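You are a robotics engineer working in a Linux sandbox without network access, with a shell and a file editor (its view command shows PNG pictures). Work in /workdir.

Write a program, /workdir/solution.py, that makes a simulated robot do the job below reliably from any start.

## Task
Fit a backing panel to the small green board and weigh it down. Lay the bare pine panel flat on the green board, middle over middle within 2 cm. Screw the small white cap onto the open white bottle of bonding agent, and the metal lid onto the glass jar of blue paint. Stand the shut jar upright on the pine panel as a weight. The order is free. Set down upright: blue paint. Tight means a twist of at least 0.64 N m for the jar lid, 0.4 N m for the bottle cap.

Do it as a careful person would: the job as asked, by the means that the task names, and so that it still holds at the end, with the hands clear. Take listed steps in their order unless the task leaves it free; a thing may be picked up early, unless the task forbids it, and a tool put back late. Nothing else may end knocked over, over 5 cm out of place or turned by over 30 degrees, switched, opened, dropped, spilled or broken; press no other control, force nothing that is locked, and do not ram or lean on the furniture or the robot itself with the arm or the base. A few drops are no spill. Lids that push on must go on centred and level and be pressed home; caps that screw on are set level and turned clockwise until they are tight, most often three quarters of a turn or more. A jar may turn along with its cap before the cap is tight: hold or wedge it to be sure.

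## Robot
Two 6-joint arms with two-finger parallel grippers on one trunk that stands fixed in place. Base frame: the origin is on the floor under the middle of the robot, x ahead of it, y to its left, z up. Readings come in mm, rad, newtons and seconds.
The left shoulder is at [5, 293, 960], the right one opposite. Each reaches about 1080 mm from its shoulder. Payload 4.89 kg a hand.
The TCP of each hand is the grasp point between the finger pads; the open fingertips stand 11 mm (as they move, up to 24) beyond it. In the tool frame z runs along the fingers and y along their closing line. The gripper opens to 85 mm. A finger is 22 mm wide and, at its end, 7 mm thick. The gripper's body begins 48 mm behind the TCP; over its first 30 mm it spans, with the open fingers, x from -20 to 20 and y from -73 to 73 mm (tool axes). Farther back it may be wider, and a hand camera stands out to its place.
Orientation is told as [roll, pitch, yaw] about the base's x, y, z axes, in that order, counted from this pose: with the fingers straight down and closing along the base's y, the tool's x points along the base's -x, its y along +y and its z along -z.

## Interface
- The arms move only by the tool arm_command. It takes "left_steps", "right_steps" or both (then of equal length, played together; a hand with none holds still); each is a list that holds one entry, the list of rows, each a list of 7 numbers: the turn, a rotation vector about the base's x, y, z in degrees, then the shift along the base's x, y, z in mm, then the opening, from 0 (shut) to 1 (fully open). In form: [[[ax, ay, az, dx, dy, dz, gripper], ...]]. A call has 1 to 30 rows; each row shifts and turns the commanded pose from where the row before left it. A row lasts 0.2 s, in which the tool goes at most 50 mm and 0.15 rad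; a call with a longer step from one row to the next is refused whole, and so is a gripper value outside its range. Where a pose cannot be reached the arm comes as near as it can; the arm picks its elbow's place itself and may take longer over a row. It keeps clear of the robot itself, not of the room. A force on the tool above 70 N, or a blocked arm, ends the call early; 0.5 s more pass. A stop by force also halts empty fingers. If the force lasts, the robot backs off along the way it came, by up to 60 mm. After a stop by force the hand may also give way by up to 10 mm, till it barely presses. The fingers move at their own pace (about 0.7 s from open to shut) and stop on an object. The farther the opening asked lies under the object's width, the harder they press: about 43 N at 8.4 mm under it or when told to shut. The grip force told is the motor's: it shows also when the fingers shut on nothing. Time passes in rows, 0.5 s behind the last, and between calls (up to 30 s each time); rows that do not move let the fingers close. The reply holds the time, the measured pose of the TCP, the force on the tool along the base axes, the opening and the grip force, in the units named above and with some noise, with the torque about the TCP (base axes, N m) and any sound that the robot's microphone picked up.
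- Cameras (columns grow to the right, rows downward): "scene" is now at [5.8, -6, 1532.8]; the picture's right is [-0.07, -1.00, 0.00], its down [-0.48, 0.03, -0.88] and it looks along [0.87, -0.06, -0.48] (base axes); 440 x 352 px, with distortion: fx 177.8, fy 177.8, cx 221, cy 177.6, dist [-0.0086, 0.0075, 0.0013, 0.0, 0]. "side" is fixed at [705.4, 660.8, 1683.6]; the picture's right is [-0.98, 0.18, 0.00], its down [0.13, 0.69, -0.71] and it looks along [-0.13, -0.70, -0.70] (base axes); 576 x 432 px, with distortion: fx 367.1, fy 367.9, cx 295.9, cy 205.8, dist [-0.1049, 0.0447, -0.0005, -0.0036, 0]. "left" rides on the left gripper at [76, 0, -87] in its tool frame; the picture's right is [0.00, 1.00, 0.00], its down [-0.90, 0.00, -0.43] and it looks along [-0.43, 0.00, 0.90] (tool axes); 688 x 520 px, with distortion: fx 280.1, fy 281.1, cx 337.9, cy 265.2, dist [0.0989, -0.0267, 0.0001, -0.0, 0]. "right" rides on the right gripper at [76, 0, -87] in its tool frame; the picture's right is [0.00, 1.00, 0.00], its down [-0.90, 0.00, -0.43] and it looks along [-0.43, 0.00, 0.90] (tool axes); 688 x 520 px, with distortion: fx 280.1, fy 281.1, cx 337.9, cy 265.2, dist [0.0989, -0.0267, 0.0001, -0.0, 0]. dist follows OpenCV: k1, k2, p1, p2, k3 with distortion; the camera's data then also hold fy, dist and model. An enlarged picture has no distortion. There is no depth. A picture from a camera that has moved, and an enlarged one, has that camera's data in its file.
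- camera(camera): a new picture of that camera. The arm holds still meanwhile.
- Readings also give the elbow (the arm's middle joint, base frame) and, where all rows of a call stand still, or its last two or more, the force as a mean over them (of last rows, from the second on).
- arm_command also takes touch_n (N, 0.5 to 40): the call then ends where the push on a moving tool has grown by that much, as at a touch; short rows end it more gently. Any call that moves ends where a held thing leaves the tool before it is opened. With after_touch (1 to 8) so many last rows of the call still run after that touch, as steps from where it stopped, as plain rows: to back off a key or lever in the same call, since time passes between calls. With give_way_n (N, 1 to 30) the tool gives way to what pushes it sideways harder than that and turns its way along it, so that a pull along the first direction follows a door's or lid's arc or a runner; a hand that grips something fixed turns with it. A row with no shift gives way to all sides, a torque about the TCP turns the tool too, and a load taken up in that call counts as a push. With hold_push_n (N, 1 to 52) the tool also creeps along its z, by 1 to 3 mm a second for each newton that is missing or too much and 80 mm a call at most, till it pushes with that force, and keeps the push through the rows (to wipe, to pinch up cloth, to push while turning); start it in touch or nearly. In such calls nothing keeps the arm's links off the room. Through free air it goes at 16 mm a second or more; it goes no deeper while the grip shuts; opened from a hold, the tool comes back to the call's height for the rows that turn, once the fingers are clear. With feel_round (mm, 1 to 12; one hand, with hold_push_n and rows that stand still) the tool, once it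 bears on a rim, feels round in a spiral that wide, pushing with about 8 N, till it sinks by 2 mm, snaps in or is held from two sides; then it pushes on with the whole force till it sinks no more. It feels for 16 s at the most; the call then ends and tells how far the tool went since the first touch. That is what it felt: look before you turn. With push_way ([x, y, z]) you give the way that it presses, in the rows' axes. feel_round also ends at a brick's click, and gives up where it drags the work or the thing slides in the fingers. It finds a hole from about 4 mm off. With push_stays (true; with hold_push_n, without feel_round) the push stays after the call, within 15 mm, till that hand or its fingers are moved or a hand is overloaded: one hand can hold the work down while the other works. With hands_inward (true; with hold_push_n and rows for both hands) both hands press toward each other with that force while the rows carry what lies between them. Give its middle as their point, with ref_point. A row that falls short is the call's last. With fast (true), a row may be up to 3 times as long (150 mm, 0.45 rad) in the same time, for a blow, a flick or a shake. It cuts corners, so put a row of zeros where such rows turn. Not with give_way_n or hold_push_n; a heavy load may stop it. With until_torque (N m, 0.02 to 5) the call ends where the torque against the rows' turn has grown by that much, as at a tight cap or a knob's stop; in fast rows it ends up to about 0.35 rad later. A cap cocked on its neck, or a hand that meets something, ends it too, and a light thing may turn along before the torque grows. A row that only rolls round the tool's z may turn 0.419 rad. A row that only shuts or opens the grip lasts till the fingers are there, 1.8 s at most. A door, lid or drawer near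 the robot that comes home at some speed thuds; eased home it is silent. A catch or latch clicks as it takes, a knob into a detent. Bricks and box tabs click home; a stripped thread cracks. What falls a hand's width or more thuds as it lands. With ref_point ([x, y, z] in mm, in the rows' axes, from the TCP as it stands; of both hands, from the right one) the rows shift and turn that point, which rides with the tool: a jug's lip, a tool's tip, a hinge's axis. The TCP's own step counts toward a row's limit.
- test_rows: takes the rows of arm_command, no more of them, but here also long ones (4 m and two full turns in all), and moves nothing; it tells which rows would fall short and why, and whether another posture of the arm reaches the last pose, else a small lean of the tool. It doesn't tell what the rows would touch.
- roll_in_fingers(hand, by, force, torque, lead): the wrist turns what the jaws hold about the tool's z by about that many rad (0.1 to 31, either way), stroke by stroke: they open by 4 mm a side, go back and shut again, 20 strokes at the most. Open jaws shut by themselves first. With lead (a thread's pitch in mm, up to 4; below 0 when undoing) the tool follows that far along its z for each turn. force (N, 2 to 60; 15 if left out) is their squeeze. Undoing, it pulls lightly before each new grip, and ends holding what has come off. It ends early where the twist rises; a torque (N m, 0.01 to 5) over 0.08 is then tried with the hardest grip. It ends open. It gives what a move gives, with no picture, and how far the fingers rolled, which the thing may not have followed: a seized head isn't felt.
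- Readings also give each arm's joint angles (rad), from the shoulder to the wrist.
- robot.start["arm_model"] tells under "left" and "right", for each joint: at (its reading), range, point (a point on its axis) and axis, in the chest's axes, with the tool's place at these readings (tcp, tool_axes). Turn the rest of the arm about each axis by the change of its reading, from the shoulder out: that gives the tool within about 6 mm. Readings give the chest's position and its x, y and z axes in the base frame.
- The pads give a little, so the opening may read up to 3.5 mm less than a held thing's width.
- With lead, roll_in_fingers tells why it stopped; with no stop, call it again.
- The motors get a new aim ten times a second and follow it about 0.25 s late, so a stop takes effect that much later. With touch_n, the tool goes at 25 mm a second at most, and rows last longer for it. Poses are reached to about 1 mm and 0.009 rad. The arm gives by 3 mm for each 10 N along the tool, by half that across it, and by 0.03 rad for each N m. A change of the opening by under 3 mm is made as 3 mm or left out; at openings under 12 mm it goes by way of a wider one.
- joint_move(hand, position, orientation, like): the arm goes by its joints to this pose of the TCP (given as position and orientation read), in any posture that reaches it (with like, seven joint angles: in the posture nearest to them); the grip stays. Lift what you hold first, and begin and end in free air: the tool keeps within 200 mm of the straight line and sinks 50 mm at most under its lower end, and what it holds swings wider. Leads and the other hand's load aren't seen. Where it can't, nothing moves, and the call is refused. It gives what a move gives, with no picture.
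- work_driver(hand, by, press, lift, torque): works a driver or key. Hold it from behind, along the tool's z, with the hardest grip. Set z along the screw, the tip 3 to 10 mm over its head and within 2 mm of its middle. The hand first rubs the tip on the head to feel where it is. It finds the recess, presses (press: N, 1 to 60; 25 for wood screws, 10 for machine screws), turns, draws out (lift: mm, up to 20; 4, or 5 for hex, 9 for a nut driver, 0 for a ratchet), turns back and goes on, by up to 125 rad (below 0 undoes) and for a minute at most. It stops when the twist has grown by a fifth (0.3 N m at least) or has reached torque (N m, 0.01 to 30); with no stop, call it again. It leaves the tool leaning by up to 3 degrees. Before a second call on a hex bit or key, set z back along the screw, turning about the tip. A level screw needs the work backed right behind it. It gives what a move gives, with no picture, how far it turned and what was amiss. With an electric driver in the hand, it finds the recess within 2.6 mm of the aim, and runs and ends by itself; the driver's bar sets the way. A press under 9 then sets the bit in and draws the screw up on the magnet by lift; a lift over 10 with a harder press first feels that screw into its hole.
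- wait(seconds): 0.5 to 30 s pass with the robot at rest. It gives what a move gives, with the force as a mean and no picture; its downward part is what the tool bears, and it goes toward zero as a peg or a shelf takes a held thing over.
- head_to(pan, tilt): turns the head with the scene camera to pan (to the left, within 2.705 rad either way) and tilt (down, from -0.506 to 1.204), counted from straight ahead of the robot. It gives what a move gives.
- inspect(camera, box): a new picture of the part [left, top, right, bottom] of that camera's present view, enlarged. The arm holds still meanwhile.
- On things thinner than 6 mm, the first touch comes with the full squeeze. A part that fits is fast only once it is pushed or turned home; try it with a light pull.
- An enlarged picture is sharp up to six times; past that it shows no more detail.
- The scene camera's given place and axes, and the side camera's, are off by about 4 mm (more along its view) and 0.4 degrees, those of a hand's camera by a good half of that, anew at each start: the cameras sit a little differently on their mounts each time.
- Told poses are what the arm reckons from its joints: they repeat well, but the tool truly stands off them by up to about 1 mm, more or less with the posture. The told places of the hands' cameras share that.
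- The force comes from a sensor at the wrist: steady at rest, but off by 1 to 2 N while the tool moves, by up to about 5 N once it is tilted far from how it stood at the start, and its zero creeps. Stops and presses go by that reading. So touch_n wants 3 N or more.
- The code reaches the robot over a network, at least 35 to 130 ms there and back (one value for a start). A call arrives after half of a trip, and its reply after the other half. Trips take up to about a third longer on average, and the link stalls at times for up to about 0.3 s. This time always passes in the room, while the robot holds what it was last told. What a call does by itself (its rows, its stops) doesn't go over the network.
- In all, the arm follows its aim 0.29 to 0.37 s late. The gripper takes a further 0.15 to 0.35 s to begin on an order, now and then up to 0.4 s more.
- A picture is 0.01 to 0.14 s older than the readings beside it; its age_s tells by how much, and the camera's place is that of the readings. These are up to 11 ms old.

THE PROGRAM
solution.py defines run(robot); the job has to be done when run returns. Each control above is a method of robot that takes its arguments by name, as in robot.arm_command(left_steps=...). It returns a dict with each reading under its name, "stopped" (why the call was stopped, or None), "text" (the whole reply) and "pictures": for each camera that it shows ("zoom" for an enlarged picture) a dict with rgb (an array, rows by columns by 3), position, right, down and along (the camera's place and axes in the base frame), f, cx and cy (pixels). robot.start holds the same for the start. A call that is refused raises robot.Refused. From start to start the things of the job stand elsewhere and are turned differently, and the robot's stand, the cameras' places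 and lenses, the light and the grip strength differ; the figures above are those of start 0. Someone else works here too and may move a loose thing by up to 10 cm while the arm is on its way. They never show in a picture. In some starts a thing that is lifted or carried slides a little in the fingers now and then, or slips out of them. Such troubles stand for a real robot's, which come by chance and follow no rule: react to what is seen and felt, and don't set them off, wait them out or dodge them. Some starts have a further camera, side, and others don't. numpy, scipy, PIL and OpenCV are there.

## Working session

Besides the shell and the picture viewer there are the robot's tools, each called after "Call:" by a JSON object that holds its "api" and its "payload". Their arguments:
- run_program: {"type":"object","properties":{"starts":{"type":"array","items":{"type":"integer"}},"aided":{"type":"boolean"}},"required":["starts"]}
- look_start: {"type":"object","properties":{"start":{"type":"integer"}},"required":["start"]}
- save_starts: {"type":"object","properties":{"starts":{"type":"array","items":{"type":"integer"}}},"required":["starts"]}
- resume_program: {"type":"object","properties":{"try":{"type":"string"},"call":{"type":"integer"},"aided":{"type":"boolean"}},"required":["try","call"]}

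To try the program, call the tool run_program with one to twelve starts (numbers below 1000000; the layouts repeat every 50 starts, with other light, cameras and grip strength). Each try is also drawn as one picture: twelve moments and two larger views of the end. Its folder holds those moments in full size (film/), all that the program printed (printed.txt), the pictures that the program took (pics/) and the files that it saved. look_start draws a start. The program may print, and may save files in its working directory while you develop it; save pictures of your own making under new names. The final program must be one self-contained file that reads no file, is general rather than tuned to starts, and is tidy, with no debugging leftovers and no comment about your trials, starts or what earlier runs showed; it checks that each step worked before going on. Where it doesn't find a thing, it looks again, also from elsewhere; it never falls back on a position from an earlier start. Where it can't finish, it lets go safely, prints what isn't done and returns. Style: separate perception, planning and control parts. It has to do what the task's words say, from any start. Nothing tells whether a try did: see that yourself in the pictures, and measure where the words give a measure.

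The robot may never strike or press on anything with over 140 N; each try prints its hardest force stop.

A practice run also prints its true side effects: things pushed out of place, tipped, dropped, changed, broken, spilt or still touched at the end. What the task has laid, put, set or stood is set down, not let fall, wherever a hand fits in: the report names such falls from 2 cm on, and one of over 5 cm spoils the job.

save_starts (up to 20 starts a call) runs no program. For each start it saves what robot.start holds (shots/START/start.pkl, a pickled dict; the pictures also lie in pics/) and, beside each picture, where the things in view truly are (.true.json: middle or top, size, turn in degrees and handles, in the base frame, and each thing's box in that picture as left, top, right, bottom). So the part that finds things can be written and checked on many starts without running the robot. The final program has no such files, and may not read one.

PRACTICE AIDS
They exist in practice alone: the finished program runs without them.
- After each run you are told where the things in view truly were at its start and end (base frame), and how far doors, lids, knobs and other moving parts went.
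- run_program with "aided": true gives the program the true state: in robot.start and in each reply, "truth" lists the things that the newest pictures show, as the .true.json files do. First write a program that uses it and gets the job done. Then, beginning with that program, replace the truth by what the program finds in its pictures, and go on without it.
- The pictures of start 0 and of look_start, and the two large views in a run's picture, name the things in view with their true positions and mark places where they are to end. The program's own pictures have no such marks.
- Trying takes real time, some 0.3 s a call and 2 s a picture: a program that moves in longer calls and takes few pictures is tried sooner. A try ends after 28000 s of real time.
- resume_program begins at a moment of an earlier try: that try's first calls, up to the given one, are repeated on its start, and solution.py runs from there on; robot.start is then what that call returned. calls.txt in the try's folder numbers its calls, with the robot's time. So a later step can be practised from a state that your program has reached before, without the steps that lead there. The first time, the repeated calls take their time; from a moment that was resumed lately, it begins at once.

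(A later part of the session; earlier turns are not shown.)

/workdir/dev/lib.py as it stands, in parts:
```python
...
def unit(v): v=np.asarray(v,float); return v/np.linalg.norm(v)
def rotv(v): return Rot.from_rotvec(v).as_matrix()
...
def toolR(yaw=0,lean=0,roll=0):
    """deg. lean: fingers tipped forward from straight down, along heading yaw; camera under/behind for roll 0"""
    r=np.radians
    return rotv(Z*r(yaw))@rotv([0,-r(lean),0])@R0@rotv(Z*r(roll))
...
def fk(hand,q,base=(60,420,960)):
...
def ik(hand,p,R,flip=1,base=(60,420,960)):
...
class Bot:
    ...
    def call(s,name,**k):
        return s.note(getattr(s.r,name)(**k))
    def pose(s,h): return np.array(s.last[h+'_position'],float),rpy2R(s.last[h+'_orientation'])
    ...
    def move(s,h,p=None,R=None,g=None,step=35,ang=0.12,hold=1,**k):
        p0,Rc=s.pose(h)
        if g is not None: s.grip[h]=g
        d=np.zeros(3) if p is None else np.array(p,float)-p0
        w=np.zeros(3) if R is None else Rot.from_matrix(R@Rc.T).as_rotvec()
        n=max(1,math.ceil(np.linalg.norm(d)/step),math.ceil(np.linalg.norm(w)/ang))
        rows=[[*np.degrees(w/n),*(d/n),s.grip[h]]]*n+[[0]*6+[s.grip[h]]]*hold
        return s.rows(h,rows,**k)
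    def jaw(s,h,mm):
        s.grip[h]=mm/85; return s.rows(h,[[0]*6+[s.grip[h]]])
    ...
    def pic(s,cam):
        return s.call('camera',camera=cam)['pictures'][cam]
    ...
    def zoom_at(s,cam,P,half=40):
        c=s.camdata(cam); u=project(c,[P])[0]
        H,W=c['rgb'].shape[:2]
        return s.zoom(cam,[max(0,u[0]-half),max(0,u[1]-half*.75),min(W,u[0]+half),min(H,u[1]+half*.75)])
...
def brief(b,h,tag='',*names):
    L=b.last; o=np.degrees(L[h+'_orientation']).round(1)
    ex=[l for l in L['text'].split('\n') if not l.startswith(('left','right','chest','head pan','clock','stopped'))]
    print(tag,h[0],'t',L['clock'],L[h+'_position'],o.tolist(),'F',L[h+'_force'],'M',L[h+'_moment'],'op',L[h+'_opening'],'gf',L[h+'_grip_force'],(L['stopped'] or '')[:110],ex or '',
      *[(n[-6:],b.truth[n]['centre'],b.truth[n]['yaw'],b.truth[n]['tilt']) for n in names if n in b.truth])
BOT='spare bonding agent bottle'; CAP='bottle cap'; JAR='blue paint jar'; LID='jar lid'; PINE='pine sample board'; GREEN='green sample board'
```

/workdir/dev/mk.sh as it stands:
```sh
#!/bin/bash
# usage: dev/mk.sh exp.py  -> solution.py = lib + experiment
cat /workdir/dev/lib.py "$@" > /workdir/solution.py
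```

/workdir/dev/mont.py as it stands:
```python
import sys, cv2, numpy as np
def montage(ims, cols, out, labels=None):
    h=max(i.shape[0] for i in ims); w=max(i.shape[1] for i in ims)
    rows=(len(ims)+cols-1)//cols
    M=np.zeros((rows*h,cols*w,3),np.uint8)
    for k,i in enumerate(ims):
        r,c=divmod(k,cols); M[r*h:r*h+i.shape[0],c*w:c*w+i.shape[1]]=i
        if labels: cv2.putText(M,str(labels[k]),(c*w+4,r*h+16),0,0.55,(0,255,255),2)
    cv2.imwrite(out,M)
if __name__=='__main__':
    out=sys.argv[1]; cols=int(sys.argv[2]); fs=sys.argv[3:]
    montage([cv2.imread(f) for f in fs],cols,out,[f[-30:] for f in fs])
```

```bash
cd /workdir; sed 's/ gf [0-9.]*//; s/(.le cap., //; s/(.bottle., //' runs/004_start0/printed.txt | head -32 | cut -c1-210
```

```text
open r t 55.1 [761.8, -49.7, 1058.4] [0.1, 0.0, -149.8] F [0.6, -0.6, 0.1] M [0.09, 0.08, 0.0] op 40.4   [761.0, -50.0, 1042.0], 30.0, 0) [761.0, -50.0, 976.0], -64.0, 0)
shut r t 60.4 [761.5, -49.2, 1054.5] [0.1, -0.1, 150.1] F [0.4, -0.8, 0.7] M [0.02, 0.03, 0.01] op 29.6   [762.0, -49.0, 1042.0], 30.0, 0) [762.0, -49.0, 977.0], -64.0, 0)
0 r t 62.1 [761.5, -49.0, 1054.1] [0.0, -0.2, 120.0] F [1.2, -0.4, 9.1] M [0.0, 0.14, 0.03] op 29.6   [761.0, -49.0, 1041.0], 0.0, 0) [762.0, -49.0, 977.0], -64.0, 0)
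1 r t 63.8 [761.6, -49.1, 1053.9] [0.0, -0.3, 90.3] F [1.4, -0.4, 8.9] M [0.0, 0.17, 0.03] op 29.6   [761.0, -49.0, 1041.0], -30.0, 0) [761.0, -49.0, 977.0], -65.0, 0)
2 r t 65.5 [761.6, -49.2, 1053.6] [-0.1, -0.4, 60.2] F [1.1, -0.4, 8.7] M [-0.02, 0.19, 0.03] op 29.6   [761.0, -49.0, 1041.0], -60.0, 0) [761.0, -49.0, 977.0], -65.0, 0)
3 r t 67.2 [761.4, -49.2, 1053.3] [0.0, -0.7, 30.3] F [1.9, -0.3, 10.8] M [-0.08, 0.07, 0.03] op 29.6   [761.0, -49.0, 1040.0], -90.0, 0) [761.0, -49.0, 977.0], -65.0, 0)
4 r t 68.9 [761.6, -49.4, 1052.9] [0.2, -0.6, 0.1] F [1.9, -0.4, 9.2] M [-0.08, 0.12, 0.03] op 29.6   [761.0, -49.0, 1040.0], -120.0, 0) [761.0, -49.0, 977.0], -65.0, 0)
5 r t 70.6 [761.4, -48.8, 1052.6] [0.3, -0.4, -29.6] F [0.0, -0.8, 10.7] M [0.0, 0.12, 0.08] op 29.6   [761.0, -49.0, 1040.0], -150.0, 0) [761.0, -49.0, 976.0], -83.0, 0)
6 r t 72.3 [761.8, -48.9, 1052.6] [0.3, -0.3, -59.7] F [0.1, -1.0, 10.7] M [-0.04, 0.13, 0.08] op 29.6   [761.0, -48.0, 1040.0], -180.0, 0) [761.0, -48.0, 976.0], -112.0, 0)
7 r t 74.1 [761.6, -49.3, 1052.6] [0.4, -0.2, -89.6] F [0.9, -0.8, 10.9] M [-0.03, 0.14, 0.09] op 29.6   [761.0, -49.0, 1040.0], 150.0, 0) [761.0, -49.0, 976.0], -142.0, 0)
8 r t 75.8 [761.6, -49.0, 1052.6] [0.3, -0.1, -119.8] F [0.4, -0.7, 9.6] M [-0.02, 0.13, 0.09] op 29.6   [761.0, -49.0, 1040.0], 120.0, 0) [761.0, -49.0, 976.0], -172.0, 0)
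9 r t 77.5 [761.1, -49.1, 1052.6] [0.3, -0.1, -149.6] F [0.0, -1.1, 11.1] M [0.01, 0.18, 0.09] op 29.6   [761.0, -49.0, 1040.0], 90.0, 0) [761.0, -49.0, 976.0], 158.0, 0)
push20 r t 84.7 [760.9, -49.1, 1047.6] [0.4, 0.0, -119.8] F [0.7, -0.1, 20.1] M [-0.04, 0.27, 0.0] op 29.6   [761.0, -49.0, 1040.0], 90.0, 0) [761.0, -49.0, 976.0], 158.0, 0)
0 r t 86.4 [761.3, -49.3, 1047.6] [0.2, 0.0, -129.7] F [-0.7, -1.2, 19.8] M [-0.05, 0.13, 0.16] op 29.6   [761.0, -49.0, 1040.0], 80.0, 0) [761.0, -49.0, 976.0], 148.0, 0)
1 r t 88.1 [761.8, -49.4, 1047.4] [0.2, 0.1, -139.5] F [2.2, -0.4, 19.8] M [-0.1, 0.11, 0.12] op 29.6   [762.0, -49.0, 1040.0], 70.0, 0) [762.0, -49.0, 976.0], 138.0, 0)
2 r t 89.8 [761.9, -49.1, 1047.3] [0.2, 0.1, -149.5] F [0.3, -0.2, 19.7] M [-0.08, 0.09, 0.15] op 29.6   [762.0, -49.0, 1040.0], 60.0, 0) [762.0, -49.0, 976.0], 129.0, 0)
push30 r t 96.1 [760.6, -48.7, 1043.7] [0.1, 0.1, -119.7] F [-0.2, -1.4, 29.3] M [0.03, 0.18, 0.02] op 29.6   [762.0, -46.0, 1040.0], 66.0, 0) [762.0, -46.0, 976.0], 134.0, 0)
0 r t 97.8 [760.7, -48.8, 1043.7] [0.1, 0.2, -129.1] F [-0.8, -2.3, 29.4] M [0.14, 0.19, 0.2] op 29.6   [762.0, -47.0, 1040.0], 56.0, 0) [762.0, -47.0, 976.0], 124.0, 0)
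1 r t 99.5 [760.9, -48.5, 1043.7] [0.1, 0.2, -139.0] F [0.6, 1.0, 31.0] M [0.11, 0.16, 0.2] op 29.6   [763.0, -47.0, 1040.0], 46.0, 0) [763.0, -47.0, 976.0], 115.0, 0)
2 r t 101.2 [760.9, -48.6, 1043.7] [0.0, 0.3, -149.2] F [0.0, -0.9, 29.5] M [-0.1, 0.18, 0.21] op 29.6   [763.0, -47.0, 1040.0], 36.0, 0) [763.0, -47.0, 976.0], 104.0, 0)
push40 r t 108.3 [761.7, -48.8, 1043.8] [0.3, 0.7, -119.9] F [1.9, -1.1, 39.2] M [0.09, 0.34, -0.02] op 29.1   [763.0, -46.0, 1039.0], 59.0, 0) [763.0, -46.0, 976.0], 128.0, 0)
0 r t 110.0 [760.9, -49.0, 1043.6] [0.1, 0.7, -129.2] F [-1.7, -1.8, 39.5] M [0.13, 0.31, 0.28] op 29.1   [763.0, -46.0, 1039.0], 50.0, 0) [763.0, -46.0, 976.0], 118.0, 0)
1 r t 111.7 [761.0, -48.5, 1043.6] [0.0, 0.8, -139.2] F [-1.6, -1.4, 39.4] M [0.09, 0.09, 0.27] op 29.1   [764.0, -46.0, 1039.0], 40.0, 0) [764.0, -46.0, 976.0], 108.0, 0)
2 r t 113.4 [761.4, -48.8, 1043.6] [0.0, 0.9, -149.2] F [2.0, -0.5, 40.3] M [0.12, 0.09, 0.22] op 29.1   [764.0, -47.0, 1039.0], 30.0, 0) [765.0, -47.0, 976.0], 99.0, 0)
push50 r t 120.0 [761.9, -49.0, 1040.1] [0.7, 1.3, -120.1] F [-0.6, -2.6, 49.6] M [0.2, 0.06, -0.05] op 37.6   [764.0, -46.0, 1039.0], 55.0, 0) [764.0, -46.0, 976.0], 124.0, 0)
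0 r t 122.4 [761.5, -47.9, 1040.3] [0.7, 1.4, -129.3] F [-3.0, -0.1, 51.0] M [0.24, -0.04, 0.32] op 36.4   [764.0, -45.0, 1039.0], 46.0, 0) [764.0, -45.0, 976.0], 115.0, 0)
1 r t 124.1 [761.8, -47.8, 1040.6] [0.7, 1.7, -139.1] F [0.6, 1.8, 51.1] M [0.23, -0.17, 0.31] op 36.0   [765.0, -45.0, 1039.0], 37.0, 0) [765.0, -45.0, 976.0], 105.0, 0)
2 r t 125.8 [762.4, -47.5, 1041.2] [0.6, 1.7, -149.1] F [-0.2, 2.6, 50.6] M [0.04, -0.34, 0.34] op 34.8   [766.0, -46.0, 1039.0], 28.0, 0) [766.0, -46.0, 976.0], 96.0, 0)
     T bottle cap ([767.0, -46.0, 1040.0], 28.0, 0, [1032.0, 1048.0])
     T spare bondin ([767.0, -46.0, 976.0], 97.0, 0, [910.0, 1043.0])
```

```bash
cd /workdir; cat > dev/k2.py <<'E'
from util import *
np.set_printoptions(precision=2,suppress=True,linewidth=200)
def sh(tag,h,p,R,flip=1):
    q=ik(h,p,R,flip)
    if q is None: print(tag,h,p,'none'); return
    pts,_=fk(h,q); print(tag,h,p,q,'E',pts[1].round(),'W1',pts[2].round(),'W2',pts[3].round())
for h in('left','right'):
    for p,yaw,lean in(([540,-300,994],0,90),([595,-300,994],0,90),([540,-200,994],0,90),([600,0,1080],0,90),([530,350,960],0,78),([520,350,960],-25,78),([520,250,960],25,78),([600,320,960],-25,78),([600,320,960],25,78)):
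        sh(f'panel y{yaw} l{lean}',h,p,toolR(yaw,lean,90))
print()
for h in('left','right'):
    for p in([960,-157,1035],[958,100,1005],[815,-391,1035],[790,193,1005],[610,0,1005]):
        for lean in(30,45):
            s=1 if h=='left' else -1
            az=np.degrees(np.arctan2(p[1]-s*420,p[0]-60))-s*9
            sh(f'top az{az:.0f} l{lean}',h,p,toolR(az,lean))
print()
for h in('left','right'):
    s=1 if h=='left' else -1
    for y in(-100,50):
        for az in(0,-20*s):
            sh(f'hold {az}',h,[605,y,950],toolR(az,78))
E
python3 dev/k2.py
```

```text
panel y0 l90 left [540, -300, 994] [ 1.07  1.27  0.82  3.66  2.64 -1.57] E [ 253.   64. 1087.] W1 [ 416. -236.  894.] W2 [ 298. -300.  894.]
panel y0 l90 left [595, -300, 994] [ 1.01  1.32  0.69  3.59  2.58 -1.57] E [ 279.   71. 1063.] W1 [ 467. -229.  894.] W2 [ 353. -300.  894.]
panel y0 l90 left [540, -200, 994] [ 1.    1.06  1.29  3.92  2.57 -1.57] E [ 260.  108. 1168.] W1 [ 411. -128.  894.] W2 [ 298. -200.  894.]
panel y0 l90 left [600, 0, 1080] [ 0.69  0.67  1.83  4.07  2.26 -1.57] E [ 263.  253. 1294.] W1 [443. 103. 980.] W2 [358.   0. 980.]
panel y0 l78 left [530, 350, 960] [-0.29  0.66  2.68  4.69  1.29 -1.63] E [ 308.  494. 1297.] W1 [234. 472. 913.] W2 [273. 344. 913.]
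panel y-25 l78 left [520, 350, 960] [-0.69  0.63  2.74  4.48  0.48 -1.99] E [ 253.  581. 1303.] W1 [185. 524. 921.] W2 [271. 421. 921.]
panel y25 l78 left [520, 250, 960] [ 0.46  0.63  2.37  4.24  2.44 -1.32] E [ 285.  310. 1303.] W1 [336. 284. 916.] W2 [277. 164. 916.]
panel y-25 l78 left [600, 320, 960] [-0.42  0.62  2.47  4.35  0.74 -1.81] E [ 284.  521. 1307.] W1 [302. 529. 915.] W2 [357. 407. 915.]
panel y25 l78 left [600, 320, 960] [ 0.19  0.65  2.3   4.26  2.18 -1.42] E [ 312.  371. 1298.] W1 [386. 356. 914.] W2 [361. 225. 914.]
panel y0 l90 right [540, -300, 994] [-0.06  0.71  2.55  4.83  1.51  1.57] E [ 335. -436. 1283.] W1 [ 290. -434.  894.] W2 [ 298. -300.  894.]
panel y0 l90 right [595, -300, 994] [-0.05  0.7   2.41  4.68  1.52  1.57] E [ 333. -433. 1286.] W1 [ 347. -434.  894.] W2 [ 353. -300.  894.]
panel y0 l90 right [540, -200, 994] [0.32 0.7  2.39 4.66 1.89 1.57] E [ 320. -334. 1285.] W1 [ 340. -327.  894.] W2 [ 298. -200.  894.]
panel y0 l90 right [600, 0, 1080] [0.69 0.67 1.83 4.07 2.26 1.57] E [ 263. -253. 1294.] W1 [ 443. -103.  980.] W2 [358.  -0. 980.]
panel y0 l78 right [530, 350, 960] [1.11 1.24 0.81 3.17 2.64 1.97] E [ 239.  -60. 1099.] W1 [394. 252. 920.] W2 [274. 311. 920.]
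panel y-25 l78 right [520, 350, 960] [ 1.15  1.28  0.45  1.68  2.93 -3.08] E [ 228.  -49. 1081.] W1 [ 387.  304. 1016.] W2 [ 264.  359. 1016.]
panel y25 l78 right [520, 250, 960] [0.95 0.92 1.55 3.8  2.07 1.69] E [ 257. -147. 1219.] W1 [400.  52. 913.] W2 [292. 131. 913.]
panel y-25 l78 right [600, 320, 960] [1.05 1.34 0.44 2.15 2.92 2.76] E [ 265.  -60. 1055.] W1 [456. 273. 974.] W2 [339. 339. 974.]
panel y25 l78 right [600, 320, 960] [0.91 1.09 1.16 3.58 2.04 1.68] E [ 290. -123. 1158.] W1 [477. 120. 913.] W2 [371. 202. 913.]

top az-42 l30 left [960, -157, 1035] none
top az-42 l45 left [960, -157, 1035] none
top az-29 l30 left [958, 100, 1005] [ 0.16  0.95  0.73  2.17  1.4  -0.3 ] E [ 401.  366. 1208.] W1 [ 786.  304. 1167.] W2 [ 765.  172. 1167.]
top az-29 l45 left [958, 100, 1005] [ 0.14  0.88  1.01  2.64  1.32 -0.26] E [ 385.  375. 1230.] W1 [ 754.  325. 1108.] W2 [ 735.  192. 1108.]
top az-56 l30 left [815, -391, 1035] none
top az-56 l45 left [815, -391, 1035] none
top az-26 l30 left [790, 193, 1005] [ 0.06  0.47  1.56  2.52  1.38 -0.35] E [ 250.  408. 1340.] W1 [ 602.  386. 1168.] W2 [ 593.  252. 1168.]
top az-26 l45 left [790, 193, 1005] [ 0.03  0.46  1.74  2.94  1.27 -0.31] E [ 250.  414. 1340.] W1 [ 567.  405. 1109.] W2 [ 563.  271. 1109.]
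top az-46 l30 left [610, 0, 1005] [ 0.38  0.31  1.79  2.58  1.36 -0.37] E [ 180.  372. 1365.] W1 [ 494.  245. 1168.] W2 [ 444.  121. 1168.]
top az-46 l45 left [610, 0, 1005] [ 0.34  0.32  1.96  3.    1.25 -0.34] E [ 185.  375. 1364.] W1 [ 467.  275. 1110.] W2 [ 422.  149. 1110.]
top az25 l30 right [960, -157, 1035] [ 0.1   0.88  0.77  2.15  1.4  -0.3 ] E [ 387. -388. 1229.] W1 [ 776. -351. 1197.] W2 [ 763. -217. 1197.]
top az25 l45 right [960, -157, 1035] [ 0.07  0.81  1.05  2.62  1.31 -0.27] E [ 368. -397. 1252.] W1 [ 742. -369. 1138.] W2 [ 732. -236. 1138.]
top az39 l30 right [958, 100, 1005] none
top az39 l45 right [958, 100, 1005] [ 0.34  1.19  0.41  2.36  1.33 -0.25] E [ 432. -289. 1119.] W1 [ 801. -158. 1108.] W2 [ 757.  -32. 1108.]
top az11 l30 right [815, -391, 1035] [-0.2   0.42  1.55  2.46  1.38 -0.35] E [ 228. -455. 1349.] W1 [ 583. -528. 1198.] W2 [ 610. -397. 1198.]
top az11 l45 right [815, -391, 1035] [-0.24  0.41  1.74  2.88  1.27 -0.32] E [ 223. -459. 1351.] W1 [ 544. -537. 1139.] W2 [ 575. -407. 1139.]
top az49 l30 right [790, 193, 1005] [ 0.51  0.95  0.73  2.17  1.4  -0.3 ] E [ 361. -250. 1208.] W1 [ 700.  -58. 1167.] W2 [ 634.   58. 1167.]
top az49 l45 right [790, 193, 1005] [ 0.49  0.88  1.01  2.64  1.32 -0.26] E [ 349. -265. 1231.] W1 [ 677.  -89. 1108.] W2 [ 613.   29. 1108.]
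top az46 l30 right [610, 0, 1005] [ 0.38  0.31  1.79  2.58  1.36 -0.37] E [ 180. -372. 1365.] W1 [ 494. -245. 1168.] W2 [ 444. -121. 1168.]
top az46 l45 right [610, 0, 1005] [ 0.34  0.32  1.96  3.    1.25 -0.34] E [ 185. -375. 1364.] W1 [ 467. -275. 1110.] W2 [ 422. -149. 1110.]

hold 0 left [605, -100, 950] [0.81 0.9  1.62 3.79 2.36 0.22] E [ 289.  178. 1224.] W1 [445.  14. 905.] W2 [348. -79. 905.]
hold -20 left [605, -100, 950] [0.69 0.84 1.8  3.98 1.9  0.07] E [ 303.  220. 1245.] W1 [451.  98. 903.] W2 [366.  -5. 903.]
hold 0 left [605, 50, 950] [0.59 0.76 2.   4.08 2.15 0.14] E [ 303.  256. 1268.] W1 [423. 175. 903.] W2 [348.  64. 903.]
hold -20 left [605, 50, 950] [0.42 0.72 2.13 4.22 1.64 0.01] E [ 317.  306. 1279.] W1 [418. 262. 903.] W2 [364. 139. 903.]
hold 0 right [605, -100, 950] [0.5  0.73 2.11 4.17 2.06 0.11] E [ 309. -285. 1277.] W1 [ 412. -229.  903.] W2 [ 348. -111.  903.]
hold 20 right [605, -100, 950] [ 0.3   0.7   2.23  4.29  1.52 -0.01] E [ 321. -340. 1285.] W1 [ 402. -315.  903.] W2 [ 363. -187.  903.]
hold 0 right [605, 50, 950] [0.75 0.85 1.76 3.9  2.3  0.19] E [ 293. -203. 1242.] W1 [439. -67. 904.] W2 [348.  31. 904.]
hold 20 right [605, 50, 950] [0.61 0.79 1.92 4.07 1.83 0.06] E [ 308. -247. 1259.] W1 [ 442. -153.  903.] W2 [365. -43. 903.]
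```

```bash
cd /workdir; cat >> dev/lib.py <<'E'
def line_rows(p0,R0_,p1,R1,n,g):
    w=Rot.from_matrix(R1@R0_.T).as_rotvec()
    return [[*map(float,np.degrees(w/n)),*map(float,(np.array(p1)-p0)/n),g]]*n
def both(b,goal,step=30,hold=1,**k):
    n=1
    for h in goal:
        p,R=b.pose(h); n=max(n,math.ceil(np.linalg.norm(goal[h][0]-p)/step),math.ceil(Rot.from_matrix(goal[h][1]@R.T).magnitude()/.12))
    rows={h:line_rows(*b.pose(h),*goal[h],n,b.grip[h])+[[0]*6+[b.grip[h]]]*hold for h in goal}
    for i in range(0,n+hold,30):
        b.call('arm_command',**{h+'_steps':[rows[h][i:i+30]] for h in goal},**k)
        if b.last['stopped']: print('STOP',b.last['stopped']); break
E
cat > dev/e4.py <<'E'
def pinch_pose(c,yaw,side,lean,gap,dz=0):
    """side +1: left (at +y of the panel); camera on the outer side"""
    R=toolR(yaw-90*side,lean)
    corner=R@np.array([-11,0,11.])
    n=rotv(Z*np.radians(yaw))@[0,side,0]
    return np.array(c,float)+n*(44.5+gap)+Z*dz-corner,R
def run(robot):
    b=Bot(robot)
    P=np.array(b.truth[PINE]['centre']); G=np.array(b.truth[GREEN]['centre']); gy=(b.truth[GREEN]['yaw']+90)%180-90
    L={'left':(1,20),'right':(-1,30)}
    def goal(c,yaw,gap,dz=0): return {h:pinch_pose(c,yaw,*L[h],gap,dz) for h in L}
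    both(b,{'right':(np.array([520,-450,1200.]),toolR(45,15)),'left':(np.array([520,0,1200.]),toolR(-45,10))})
    both(b,goal(P,0,15,120)); both(b,goal(P,0,8,0))
    for h in L: brief(b,h,'beside',PINE)
    b.pic('left'); b.pic('right'); b.pic('scene')
    both(b,goal(P,0,0,0),step=3)
    for h in L: brief(b,h,'gap0',PINE)
    both(b,goal(P,0,-2,0),step=1,hold=3)
    for h in L: brief(b,h,'gap-2',PINE)
    def both_rows(d,n):
        b.call('arm_command',left_steps=[[[0,0,0,*[v/n for v in d],1]]*n+[[0]*6+[1]]],right_steps=[[[0,0,0,*[v/n for v in d],1]]*n+[[0]*6+[1]]])
    b.call('arm_command',left_steps=[[[0,0,0,0,-1.5,0,1]]+[[0]*6+[1]]*3],right_steps=[[[0,0,0,0,1.5,0,1]]+[[0]*6+[1]]*3])
    for h in L: brief(b,h,'more',PINE)
    both_rows([0,0,70],7)
    for h in L: brief(b,h,'up',PINE)
    n=28; cur=P+[0,0,70]; rows={h:[] for h in L}
    tgt=np.array([G[0],G[1],cur[2]])
    s=lambda t:t*t*(3-2*t)
    for h in L:
        for i in range(n):
            a,c=s(i/n),s((i+1)/n)
            rows[h]+=line_rows(*pinch_pose(cur+(tgt-cur)*a,gy*a,*L[h],-3.5),*pinch_pose(cur+(tgt-cur)*c,gy*c,*L[h],-3.5),1,1.)
    b.call('arm_command',left_steps=[rows['left']],right_steps=[rows['right']])
    for h in L: brief(b,h,'over',PINE)
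    b.pic('left'); b.pic('right'); b.pic('scene'); b.pic('side')
    both_rows([0,0,-(cur[2]-938.5-8)],10)
    for h in L: brief(b,h,'low',PINE)
    b.call('arm_command',left_steps=[[[0,0,0,0,0,-1,1]]*15],right_steps=[[[0,0,0,0,0,-1,1]]*15],touch_n=4)
    for h in L: brief(b,h,'touch',PINE,GREEN)
    c=np.array([G[0],G[1],938.5])
    both(b,goal(c,gy,5,0),step=2)
    for h in L: brief(b,h,'rel',PINE,GREEN)
    both(b,goal(c,gy,10,120))
    b.move('right',[500,-200,1200],toolR(0,0))
    # friction test: push the panel along its length
    u=rotv(Z*np.radians(gy))@[1,0,0]
    b.move('left',c-u*105+Z*100,toolR(gy,0),g=.6); b.move('left',c-u*100+Z*16,toolR(gy,0)); b.pic('left')
    for k in range(3):
        b.move('left',b.pose('left')[0]+u*10,step=2); brief(b,'left','push',PINE,GREEN)
    b.move('left',b.pose('left')[0]-u*10+Z*100)
E
dev/mk.sh dev/e4.py
```

```text
(no output)
```

Call:
{"api": "run_program", "payload": {"starts": [3], "aided": true}}

```text
start 3: the program ran to its end; ended at 49 s after 27 calls; force stops 0; side effects: none; picture: runs/005_start3/film.png
truly, at the start (base frame, mm): pine sample board middle [670.0, -200.0, 994.0], turned 180.0 degrees; green sample board middle [650.0, 350.0, 919.0], turned -180.0 degrees; spare bonding agent bottle middle [771.0, 57.0, 976.0], turned -138.0 degrees; blue paint jar middle [909.0, 39.0, 961.0], turned -34.0 degrees; jar lid middle [630.0, 200.0, 917.0], turned -180.0 degrees; sponge middle [658.0, 470.0, 926.0]
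truly, at the end (base frame, mm): pine sample board middle [671.0, 351.0, 938.0], turned 180.0 degrees; green sample board middle [650.0, 350.0, 919.0], turned 180.0 degrees; spare bonding agent bottle middle [771.0, 57.0, 976.0], turned -138.0 degrees; blue paint jar middle [909.0, 39.0, 961.0], turned -34.0 degrees; sponge middle [658.0, 470.0, 926.0]; jar lid middle [630.0, 200.0, 917.0], turned -180.0 degrees; wax polish tin lid middle [670.0, -200.0, 983.0], turned 180.0 degrees; grey mixing cup middle [858.0, 320.0, 948.0], turned 180.0 degrees; wax polish tin middle [670.0, -200.0, 945.0], turned 180.0 degrees; top right counter drawer middle [786.0, 340.0, 779.0], slid to 0.0 (shut 0.0, open 475.0); bottle cap middle [650.0, 0.0, 918.0], turned -180.0 degrees
truly, parts that move: desk fan vanes turns from 0 (shut) to 180 (open) degrees: 0 at the start, 0 to 0 on the way, 0 at the end; desk fan speed dial turns from 0 (shut) to 120 (open) degrees: 0 at the start, 0 to 0 on the way, 0 at the end; top right counter drawer slides from 0 (shut) to 475 (open) mm: 0 at the start, 0 to 0 on the way, 0 at the end; cleaner spray bottle trigger turns from 0 (shut) to 20 (open) degrees: -0 at the start, -0 to -0 on the way, -0 at the end; second right counter drawer slides from 0 (shut) to 475 (open) mm: 0 at the start, 0 to 0 on the way, 0 at the end
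 85.2 gf 0.3   (' board', [670.0, -200.0, 1064.0], 180.0, 1)
up r t 15.7 [670.5, -258.7, 1068.6] [0.0, -29.5, 89.9] F [-2.2, -9.3, -3.6] M [0.22, -0.31, -0.18] op 85.2 gf 0.8   (' board', [670.0, -200.0, 1064.0], 180.0, 1)
over l t 22.0 [649.6, 408.5, 1070.6] [0.2, -19.8, -89.9] F [-0.9, 8.9, -0.9] M [0.04, -0.29, 0.13] op 85.2 gf 0.4   (' board', [650.0, 350.0, 1065.0], -180.0, 0)
over r t 22.0 [650.7, 291.4, 1068.0] [0.0, -29.5, 90.1] F [-2.8, -9.3, -3.4] M [0.24, -0.21, -0.19] op 85.2 gf 0.7   (' board', [650.0, 350.0, 1065.0], -180.0, 0)
low l t 25.4 [649.6, 408.7, 953.2] [0.2, -19.8, -89.9] F [-0.5, 10.2, -0.6] M [-0.08, -0.21, 0.16] op 85.2 gf 0.2   (' board', [650.0, 350.0, 947.0], -180.0, 0)
low r t 25.4 [650.3, 291.2, 950.0] [0.0, -29.5, 90.2] F [-3.4, -9.1, -3.1] M [0.14, -0.29, -0.17] op 85.2 gf 0.7   (' board', [650.0, 350.0, 947.0], -180.0, 0)
touch l t 28.4 [650.3, 409.3, 944.5] [0.1, -19.8, -89.9] F [-1.4, 3.2, -0.4] M [-0.04, -0.17, 0.07] op 85.2 gf 0.2 stopped in row 12 (left hand): the force on the tool changed by as much as was asked; the commanded pose now l  (' board', [651.0, 351.0, 939.0], -180.0, 0) (' board', [650.0, 350.0, 919.0], 180.0, 0)
touch r t 28.4 [650.9, 291.7, 941.2] [0.0, -29.5, 90.1] F [-2.5, -2.9, -2.8] M [0.21, -0.36, -0.2] op 85.2 gf 0.5 stopped in row 12 (left hand): the force on the tool changed by as much as was asked; the commanded pose now l  (' board', [651.0, 351.0, 939.0], -180.0, 0) (' board', [650.0, 350.0, 919.0], 180.0, 0)
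rel l t 30.2 [650.0, 412.9, 945.4] [0.1, -19.9, -89.9] F [-0.9, 0.1, -0.2] M [-0.02, -0.13, 0.05] op 85.2 gf 0.1   (' board', [650.0, 351.0, 938.0], 180.0, 0) (' board', [650.0, 350.0, 919.0], 180.0, 0)
rel r t 30.2 [649.6, 288.0, 942.5] [0.0, -30.0, 90.1] F [-2.4, -0.2, -2.9] M [0.25, -0.3, -0.17] op 85.2 gf 0.0   (' board', [650.0, 351.0, 938.0], 180.0, 0) (' board', [650.0, 350.0, 919.0], 180.0, 0)
push l t 43.4 [560.2, 349.9, 953.8] [0.1, 0.3, -0.3] F [-0.7, 0.0, 0.0] M [0.0, -0.08, 0.0] op 51.1 gf 0.1   (' board', [651.0, 351.0, 938.0], 180.0, 0) (' board', [650.0, 350.0, 919.0], 180.0, 0)
push l t 45.3 [570.0, 349.4, 954.2] [0.1, 0.3, -0.3] F [-0.6, -0.2, -0.4] M [0.0, -0.07, -0.02] op 51.1 gf 0.0   (' board', [661.0, 351.0, 938.0], 180.0, 0) (' board', [650.0, 350.0, 919.0], 180.0, 0)
push l t 47.2 [580.1, 349.6, 954.1] [0.1, 0.3, -0.3] F [-0.5, -0.1, 0.3] M [0.0, 0.0, 0.01] op 51.1 gf 0.2   (' board', [671.0, 351.0, 938.0], 180.0, 0) (' board', [650.0, 350.0, 919.0], 180.0, 0)
```

```bash
cd /workdir; sed 's/ gf [0-9.]*//' runs/005_start3/printed.txt | head -10 | cut -c1-170; P=runs/005_start3/pics; ls $P | grep png | tr '\n' ' '; python3 - <<'E'
import sys,glob; sys.path.insert(0,'dev')
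from mont import *
fs=sorted(glob.glob('runs/005_start3/pics/*.png'))[4:]
fs=[fs[i] for i in (0,1,3,4,5,6)]
montage([cv2.resize(cv2.imread(f),(516,390)) for f in fs],3,'view/a.png',[f[-14:] for f in fs])
E
```

```text
beside l t 8.0 [669.8, -133.5, 1000.8] [-0.2, -19.9, -90.0] F [-0.9, 0.6, 0.1] M [-0.08, -0.11, 0.06] op 85.2   (' board', [670.0, -200.0, 994.0], 180.0, 0)
beside r t 8.0 [670.1, -268.0, 998.7] [0.1, -30.2, 89.9] F [-2.8, 0.1, -3.0] M [0.22, -0.37, -0.17] op 85.2   (' board', [670.0, -200.0, 994.0], 180.0, 0)
gap0 l t 9.8 [670.3, -141.2, 1000.4] [0.2, -20.2, -90.1] F [-1.6, 1.1, -0.2] M [-0.15, -0.19, 0.08] op 85.2   (' board', [670.0, -200.0, 994.0], 180.0, 0)
gap0 r t 9.8 [670.3, -259.1, 997.8] [0.0, -30.2, 89.9] F [-2.7, -1.1, -2.9] M [0.29, -0.34, -0.18] op 85.2   (' board', [670.0, -200.0, 994.0], 180.0, 0)
gap-2 l t 11.8 [670.2, -141.9, 1000.4] [0.2, -20.1, -90.0] F [-0.6, 5.7, -0.2] M [-0.13, -0.16, 0.1] op 85.2   (' board', [670.0, -200.0, 994.0], -180.0, 0)
gap-2 r t 11.8 [670.2, -259.3, 997.8] [0.0, -29.6, 90.0] F [-2.7, -4.9, -2.9] M [0.24, -0.3, -0.13] op 85.2   (' board', [670.0, -200.0, 994.0], -180.0, 0)
more l t 13.3 [670.7, -141.9, 1000.3] [0.2, -19.9, -90.1] F [-2.2, 9.7, 0.2] M [-0.1, -0.16, 0.04] op 85.2   (' board', [670.0, -200.0, 995.0], 180.0, 0)
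more r t 13.3 [670.4, -259.2, 998.2] [0.0, -29.5, 89.9] F [-2.2, -9.2, -3.2] M [0.24, -0.31, -0.16] op 85.2   (' board', [670.0, -200.0, 995.0], 180.0, 0)
up l t 15.7 [670.5, -141.3, 1069.7] [0.2, -19.9, -90.1] F [-1.2, 9.6, -1.7] M [-0.04, -0.14, 0.02] op 85.2   (' board', [670.0, -200.0, 1064.0], 180.0, 1)
up r t 15.7 [670.5, -258.7, 1068.6] [0.0, -29.5, 89.9] F [-2.2, -9.3, -3.6] M [0.22, -0.31, -0.18] op 85.2   (' board', [670.0, -200.0, 1064.0], 180.0, 1)
000_left.png 000_right.png 000_scene.png 000_side.png 005_left.png 006_right.png 007_scene.png 015_left.png 016_right.png 017_scene.png 018_side.png 029_left.png 
```

View /workdir/view/a.png

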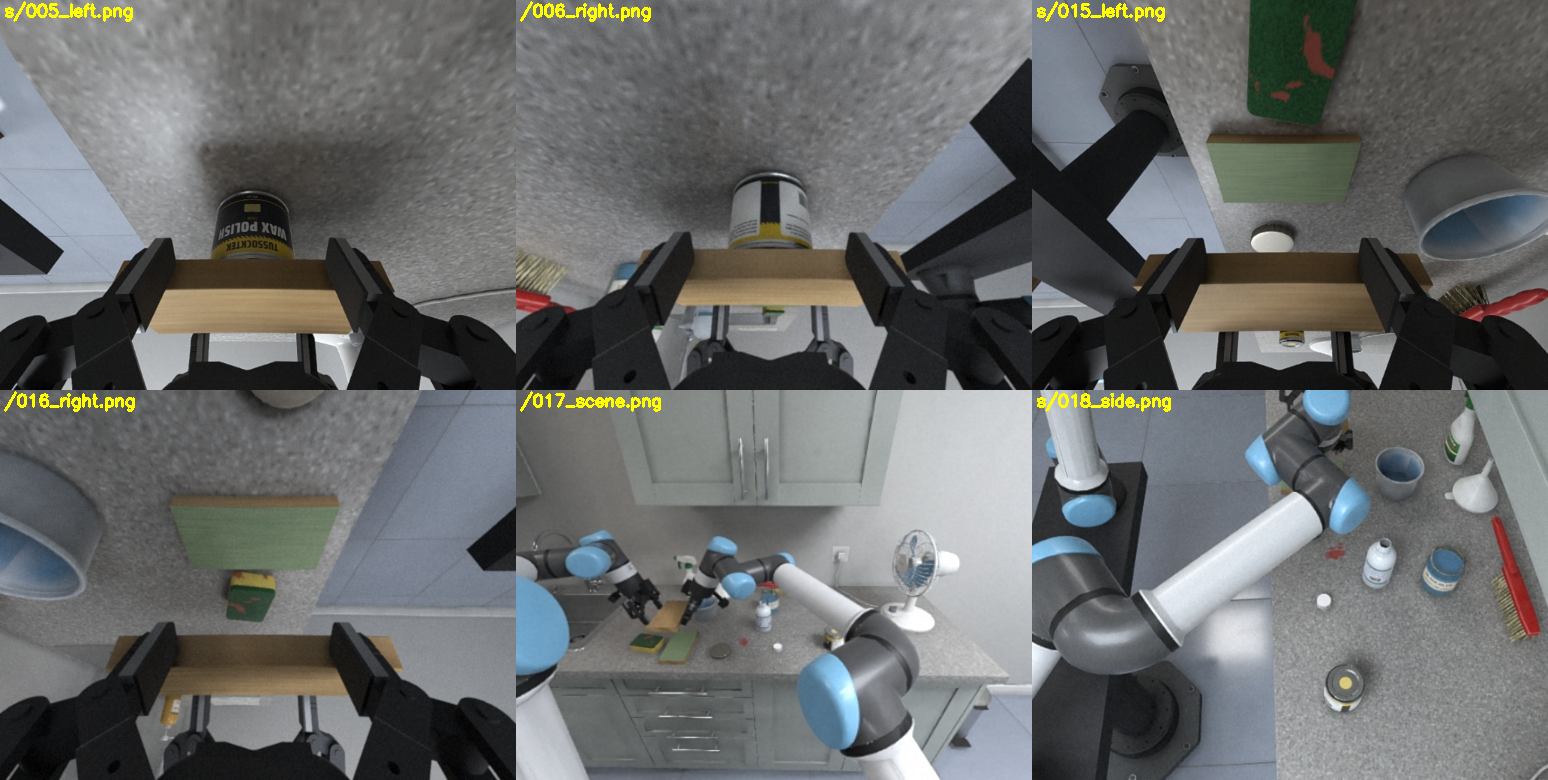

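```bash
cd /workdir; cat > dev/e5.py <<'E'
def fetch(b,h,name,spot,az,lean,zrel,op,back=0):
    c=np.array(b.truth[name]['centre']); R=toolR(az,lean); z=R[:,2]
    T=np.array([c[0],c[1],910+zrel])-z*back
    b.move(h,T-z*70+Z*30,R,g=op/85); b.pic(h); b.move(h,T-z*30,R); b.move(h,T,R,step=8); brief(b,h,'at',name)
    b.jaw(h,0); brief(b,h,'shut',name)
    b.move(h,T+Z*25,R,step=8); brief(b,h,'up',name)
    T2=np.array([*spot,910+zrel])-z*back
    b.move(h,T2+Z*25,R,step=20); brief(b,h,'over',name)
    b.move(h,T2+Z*5,R,step=8); b.rows(h,[[0,0,0,0,0,-1.5,0]]*10,touch_n=4); brief(b,h,'down',name)
    b.jaw(h,op); brief(b,h,'open',name)
    b.move(h,T2-z*30+Z*10,R,step=10); b.move(h,T2-z*70+Z*80,R); brief(b,h,'away',name)
def hold(b,h,name,az,zrel,back):
    c=np.array(b.truth[name]['centre']); R=toolR(az,78); z=R[:,2]; f=unit(z*[1,1,0])
    T=np.array([c[0],c[1],910+zrel])-f*back
    b.move(h,T-f*130+Z*100,R,g=1); b.move(h,T-f*80,R); b.pic(h); b.move(h,T,R,step=8); brief(b,h,'hold at',name)
    b.jaw(h,0); brief(b,h,'hold shut',name)
    return T,f,R
def screw(b,h,cap,name,width,tipoff,top,tq):
    c=np.array(b.truth[cap]['centre']); R=toolR(-60,0)
    b.move(h,[c[0],c[1],1120],R,g=min(1,(width+20)/85)); b.move(h,[c[0],c[1],913+tipoff],R); b.pic(h); b.jaw(h,0); brief(b,h,'cap',cap)
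    b.move(h,[c[0],c[1],top+tipoff+30],R); t=np.array(b.truth[name]['centre'])
    b.move(h,[t[0],t[1],top+tipoff+30],R); b.pic(h)
    b.move(h,[t[0],t[1],top+tipoff+8],toolR(90,0)); brief(b,h,'above',cap,name)
    b.pic('scene'); b.zoom_at('side',b.pose(h)[0],50)
    b.rows(h,[[0,0,0,0,0,-1.5,0]]*20,touch_n=4); brief(b,h,'touch',cap,name)
    b.rows(h,[[0,0,0,0,0,0,0]]*3,hold_push_n=10,feel_round=4); brief(b,h,'feel',cap,name)
    for rnd in range(4):
        for k in range(5):
            b.rows(h,[[0,0,-10,0,0,0,0]]*6,hold_push_n=8,until_torque=tq); brief(b,h,k,cap,name)
            if b.last['stopped']: break
        if b.last['stopped']: break
        b.jaw(h,width+10); b.move(h,b.pose(h)[0]+Z*2,hold=0); b.rows(h,[[0,0,20,0,0,0,b.grip[h]]]*15); b.jaw(h,0); brief(b,h,'regrip',cap,name)
    b.call('wait',seconds=.5); brief(b,h,'wait',cap,name)
    for k in range(4):
        b.rows(h,[[0,0,-1.5,0,0,0,0]]*2+[[0]*7]*2); brief(b,h,'more',cap,name)
    b.jaw(h,85); b.move(h,b.pose(h)[0]+Z*60); brief(b,h,'off',cap,name)
def run(robot):
    b=Bot(robot)
    b.move('right',[400,-300,1200],toolR(10,30))
    b.move('left',[560,150,1200],toolR(-30,10)); b.pic('left')
    fetch(b,'left',BOT,(612,110),-35,40,86,75)
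    b.move('left',[520,300,1200],toolR(-30,0))
    T,f,R=hold(b,'right',BOT,15,48,0)
    screw(b,'left',CAP,BOT,30,23,1043,.35)
    b.move('left',[520,300,1200],toolR(-30,0))
    b.move('right',T+Z*10); b.move('right',[612,-85,968]);b.move('right',[612,-85,958]);  b.jaw('right',85); b.move('right',b.pose('right')[0]-f*80); b.move('right',b.pose('right')[0]+Z*150)
    fetch(b,'left',JAR,(612,70),-33,45,90,85)
    b.move('left',[520,300,1200],toolR(-30,0))
    T,f,R=hold(b,'right',JAR,10,42,3)
    screw(b,'left',LID,JAR,74,15,1013,.6)
    b.jaw('right',85); b.move('right',T-f*80,step=10); brief(b,'right','end',JAR,LID)
E
dev/mk.sh dev/e5.py
```

```text
(no output)
```

Call:
{"api": "run_program", "payload": {"starts": [3], "aided": true}}

```text
start 3: the program ran to its end; ended at 215 s after 103 calls; force stops 0; side effects: none; picture: runs/006_start3/film.png
truly, at the start (base frame, mm): pine sample board middle [670.0, -200.0, 994.0], turned 180.0 degrees; green sample board middle [650.0, 350.0, 919.0], turned -180.0 degrees; spare bonding agent bottle middle [771.0, 57.0, 976.0], turned -138.0 degrees; blue paint jar middle [909.0, 39.0, 961.0], turned -34.0 degrees; jar lid middle [630.0, 200.0, 917.0], turned -180.0 degrees; sponge middle [658.0, 470.0, 926.0]
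truly, at the end (base frame, mm): pine sample board middle [670.0, -200.0, 994.0], turned 180.0 degrees; green sample board middle [650.0, 350.0, 919.0], turned -180.0 degrees; spare bonding agent bottle middle [612.0, -85.0, 976.0], turned -138.0 degrees; blue paint jar middle [615.0, 67.0, 961.0], turned -35.0 degrees; jar lid middle [615.0, 67.0, 1009.0], turned 60.0 degrees; bottle cap middle [612.0, -85.0, 1040.0], turned -112.0 degrees; wax polish tin middle [670.0, -200.0, 945.0], turned 180.0 degrees; grey mixing cup middle [858.0, 320.0, 948.0], turned 180.0 degrees; top right counter drawer middle [786.0, 340.0, 779.0], slid to 0.0 (shut 0.0, open 475.0); sponge middle [658.0, 470.0, 926.0]
truly, parts that move: top right counter drawer slides from 0 (shut) to 475 (open) mm: 0 at the start, 0 to 0 on the way, 0 at the end; second right counter drawer slides from 0 (shut) to 475 (open) mm: 0 at the start, 0 to 0 on the way, 0 at the end; left counter cupboard door turns from 0 (shut) to 94 (open) degrees: 0 at the start, 0 to 0 on the way, 0 at the end; cleaner spray bottle trigger turns from 0 (shut) to 20 (open) degrees: -0 at the start, -0 to -0 on the way, -0 at the end
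7.1, 1022.3] [-0.3, -0.4, 29.5] F [3.0, -4.9, 5.9] M [0.01, 0.02, 0.07] op 74.0 gf 36.6   ('ar lid', [615.0, 67.0, 1011.0], -91.0, 0) ('nt jar', [615.0, 67.0, 962.0], -35.0, 0)
1 l t 195.2 [615.3, 67.1, 1021.5] [0.0, -0.7, -30.5] F [3.2, -4.9, 8.2] M [-0.04, 0.1, 0.08] op 74.0 gf 37.0   ('ar lid', [615.0, 67.0, 1011.0], -151.0, 0) ('nt jar', [615.0, 67.0, 962.0], -35.0, 0)
2 l t 197.4 [615.3, 67.0, 1020.9] [0.1, -0.6, -90.5] F [3.5, -5.7, 7.8] M [-0.13, -0.04, 0.07] op 74.0 gf 37.0   ('ar lid', [615.0, 67.0, 1010.0], 149.0, 0) ('nt jar', [615.0, 67.0, 962.0], -35.0, 0)
3 l t 199.4 [615.2, 67.3, 1020.4] [0.4, -0.4, -150.5] F [3.6, -5.5, 5.6] M [0.07, -0.13, 0.07] op 74.0 gf 36.7   ('ar lid', [615.0, 67.0, 1009.0], 89.0, 0) ('nt jar', [615.0, 67.0, 962.0], -35.0, 0)
4 l t 200.7 [614.8, 67.2, 1019.7] [0.3, -0.2, -168.8] F [0.2, -0.1, -0.8] M [0.04, -0.1, -0.64] op 73.2 gf 36.8 stopped in row 4 (left hand): the torque grew by the amount asked; the commanded pose is now the measured one  ('ar lid', [615.0, 67.0, 1009.0], 67.0, 0) ('nt jar', [615.0, 67.0, 962.0], -34.0, 0)
wait l t 201.8 [614.7, 67.1, 1019.8] [0.3, -0.2, -167.3] F [0.6, 0.9, 0.0] M [-0.12, 0.03, -1.07] op 73.2 gf 34.8   ('ar lid', [615.0, 67.0, 1009.0], 68.0, 0) ('nt jar', [615.0, 67.0, 962.0], -34.0, 0)
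more l t 203.5 [614.9, 66.9, 1019.9] [0.2, -0.3, -169.5] F [-1.1, -0.4, 0.1] M [-0.06, 0.09, 0.14] op 73.2 gf 35.1   ('ar lid', [615.0, 67.0, 1009.0], 65.0, 0) ('nt jar', [615.0, 67.0, 962.0], -36.0, 0)
more l t 205.1 [614.8, 67.2, 1019.9] [0.4, -0.3, -171.0] F [-0.6, -3.2, -0.1] M [-0.05, 0.04, 0.88] op 73.2 gf 34.5   ('ar lid', [615.0, 67.0, 1009.0], 64.0, 0) ('nt jar', [615.0, 67.0, 962.0], -37.0, 0)
more l t 206.6 [614.7, 66.9, 1019.9] [0.4, -0.3, -173.9] F [-0.1, -1.8, -0.1] M [-0.13, -0.01, 1.21] op 73.2 gf 34.7   ('ar lid', [615.0, 67.0, 1009.0], 61.0, 0) ('nt jar', [615.0, 67.0, 962.0], -38.0, 0)
more l t 208.1 [614.6, 66.8, 1019.9] [0.4, -0.3, -176.9] F [-0.7, -2.1, 0.2] M [-0.04, 0.04, 1.15] op 73.2 gf 34.4   ('ar lid', [615.0, 67.0, 1009.0], 58.0, 0) ('nt jar', [615.0, 66.0, 962.0], -38.0, 0)
off l t 210.8 [615.1, 67.3, 1080.1] [0.4, -0.2, -178.9] F [0.3, 0.1, -0.5] M [-0.03, 0.02, -0.02] op 85.2 gf 0.1   ('ar lid', [615.0, 67.0, 1009.0], 60.0, 0) ('nt jar', [615.0, 67.0, 962.0], -36.0, 0)
end r t 214.5 [534.6, 52.5, 952.3] [1.1, -78.3, 8.3] F [-2.2, 0.1, -0.3] M [0.11, -0.2, -0.01] op 85.2 gf 0.0   ('nt jar', [615.0, 67.0, 961.0], -35.0, 0) ('ar lid', [615.0, 67.0, 1009.0], 60.0, 0)
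```

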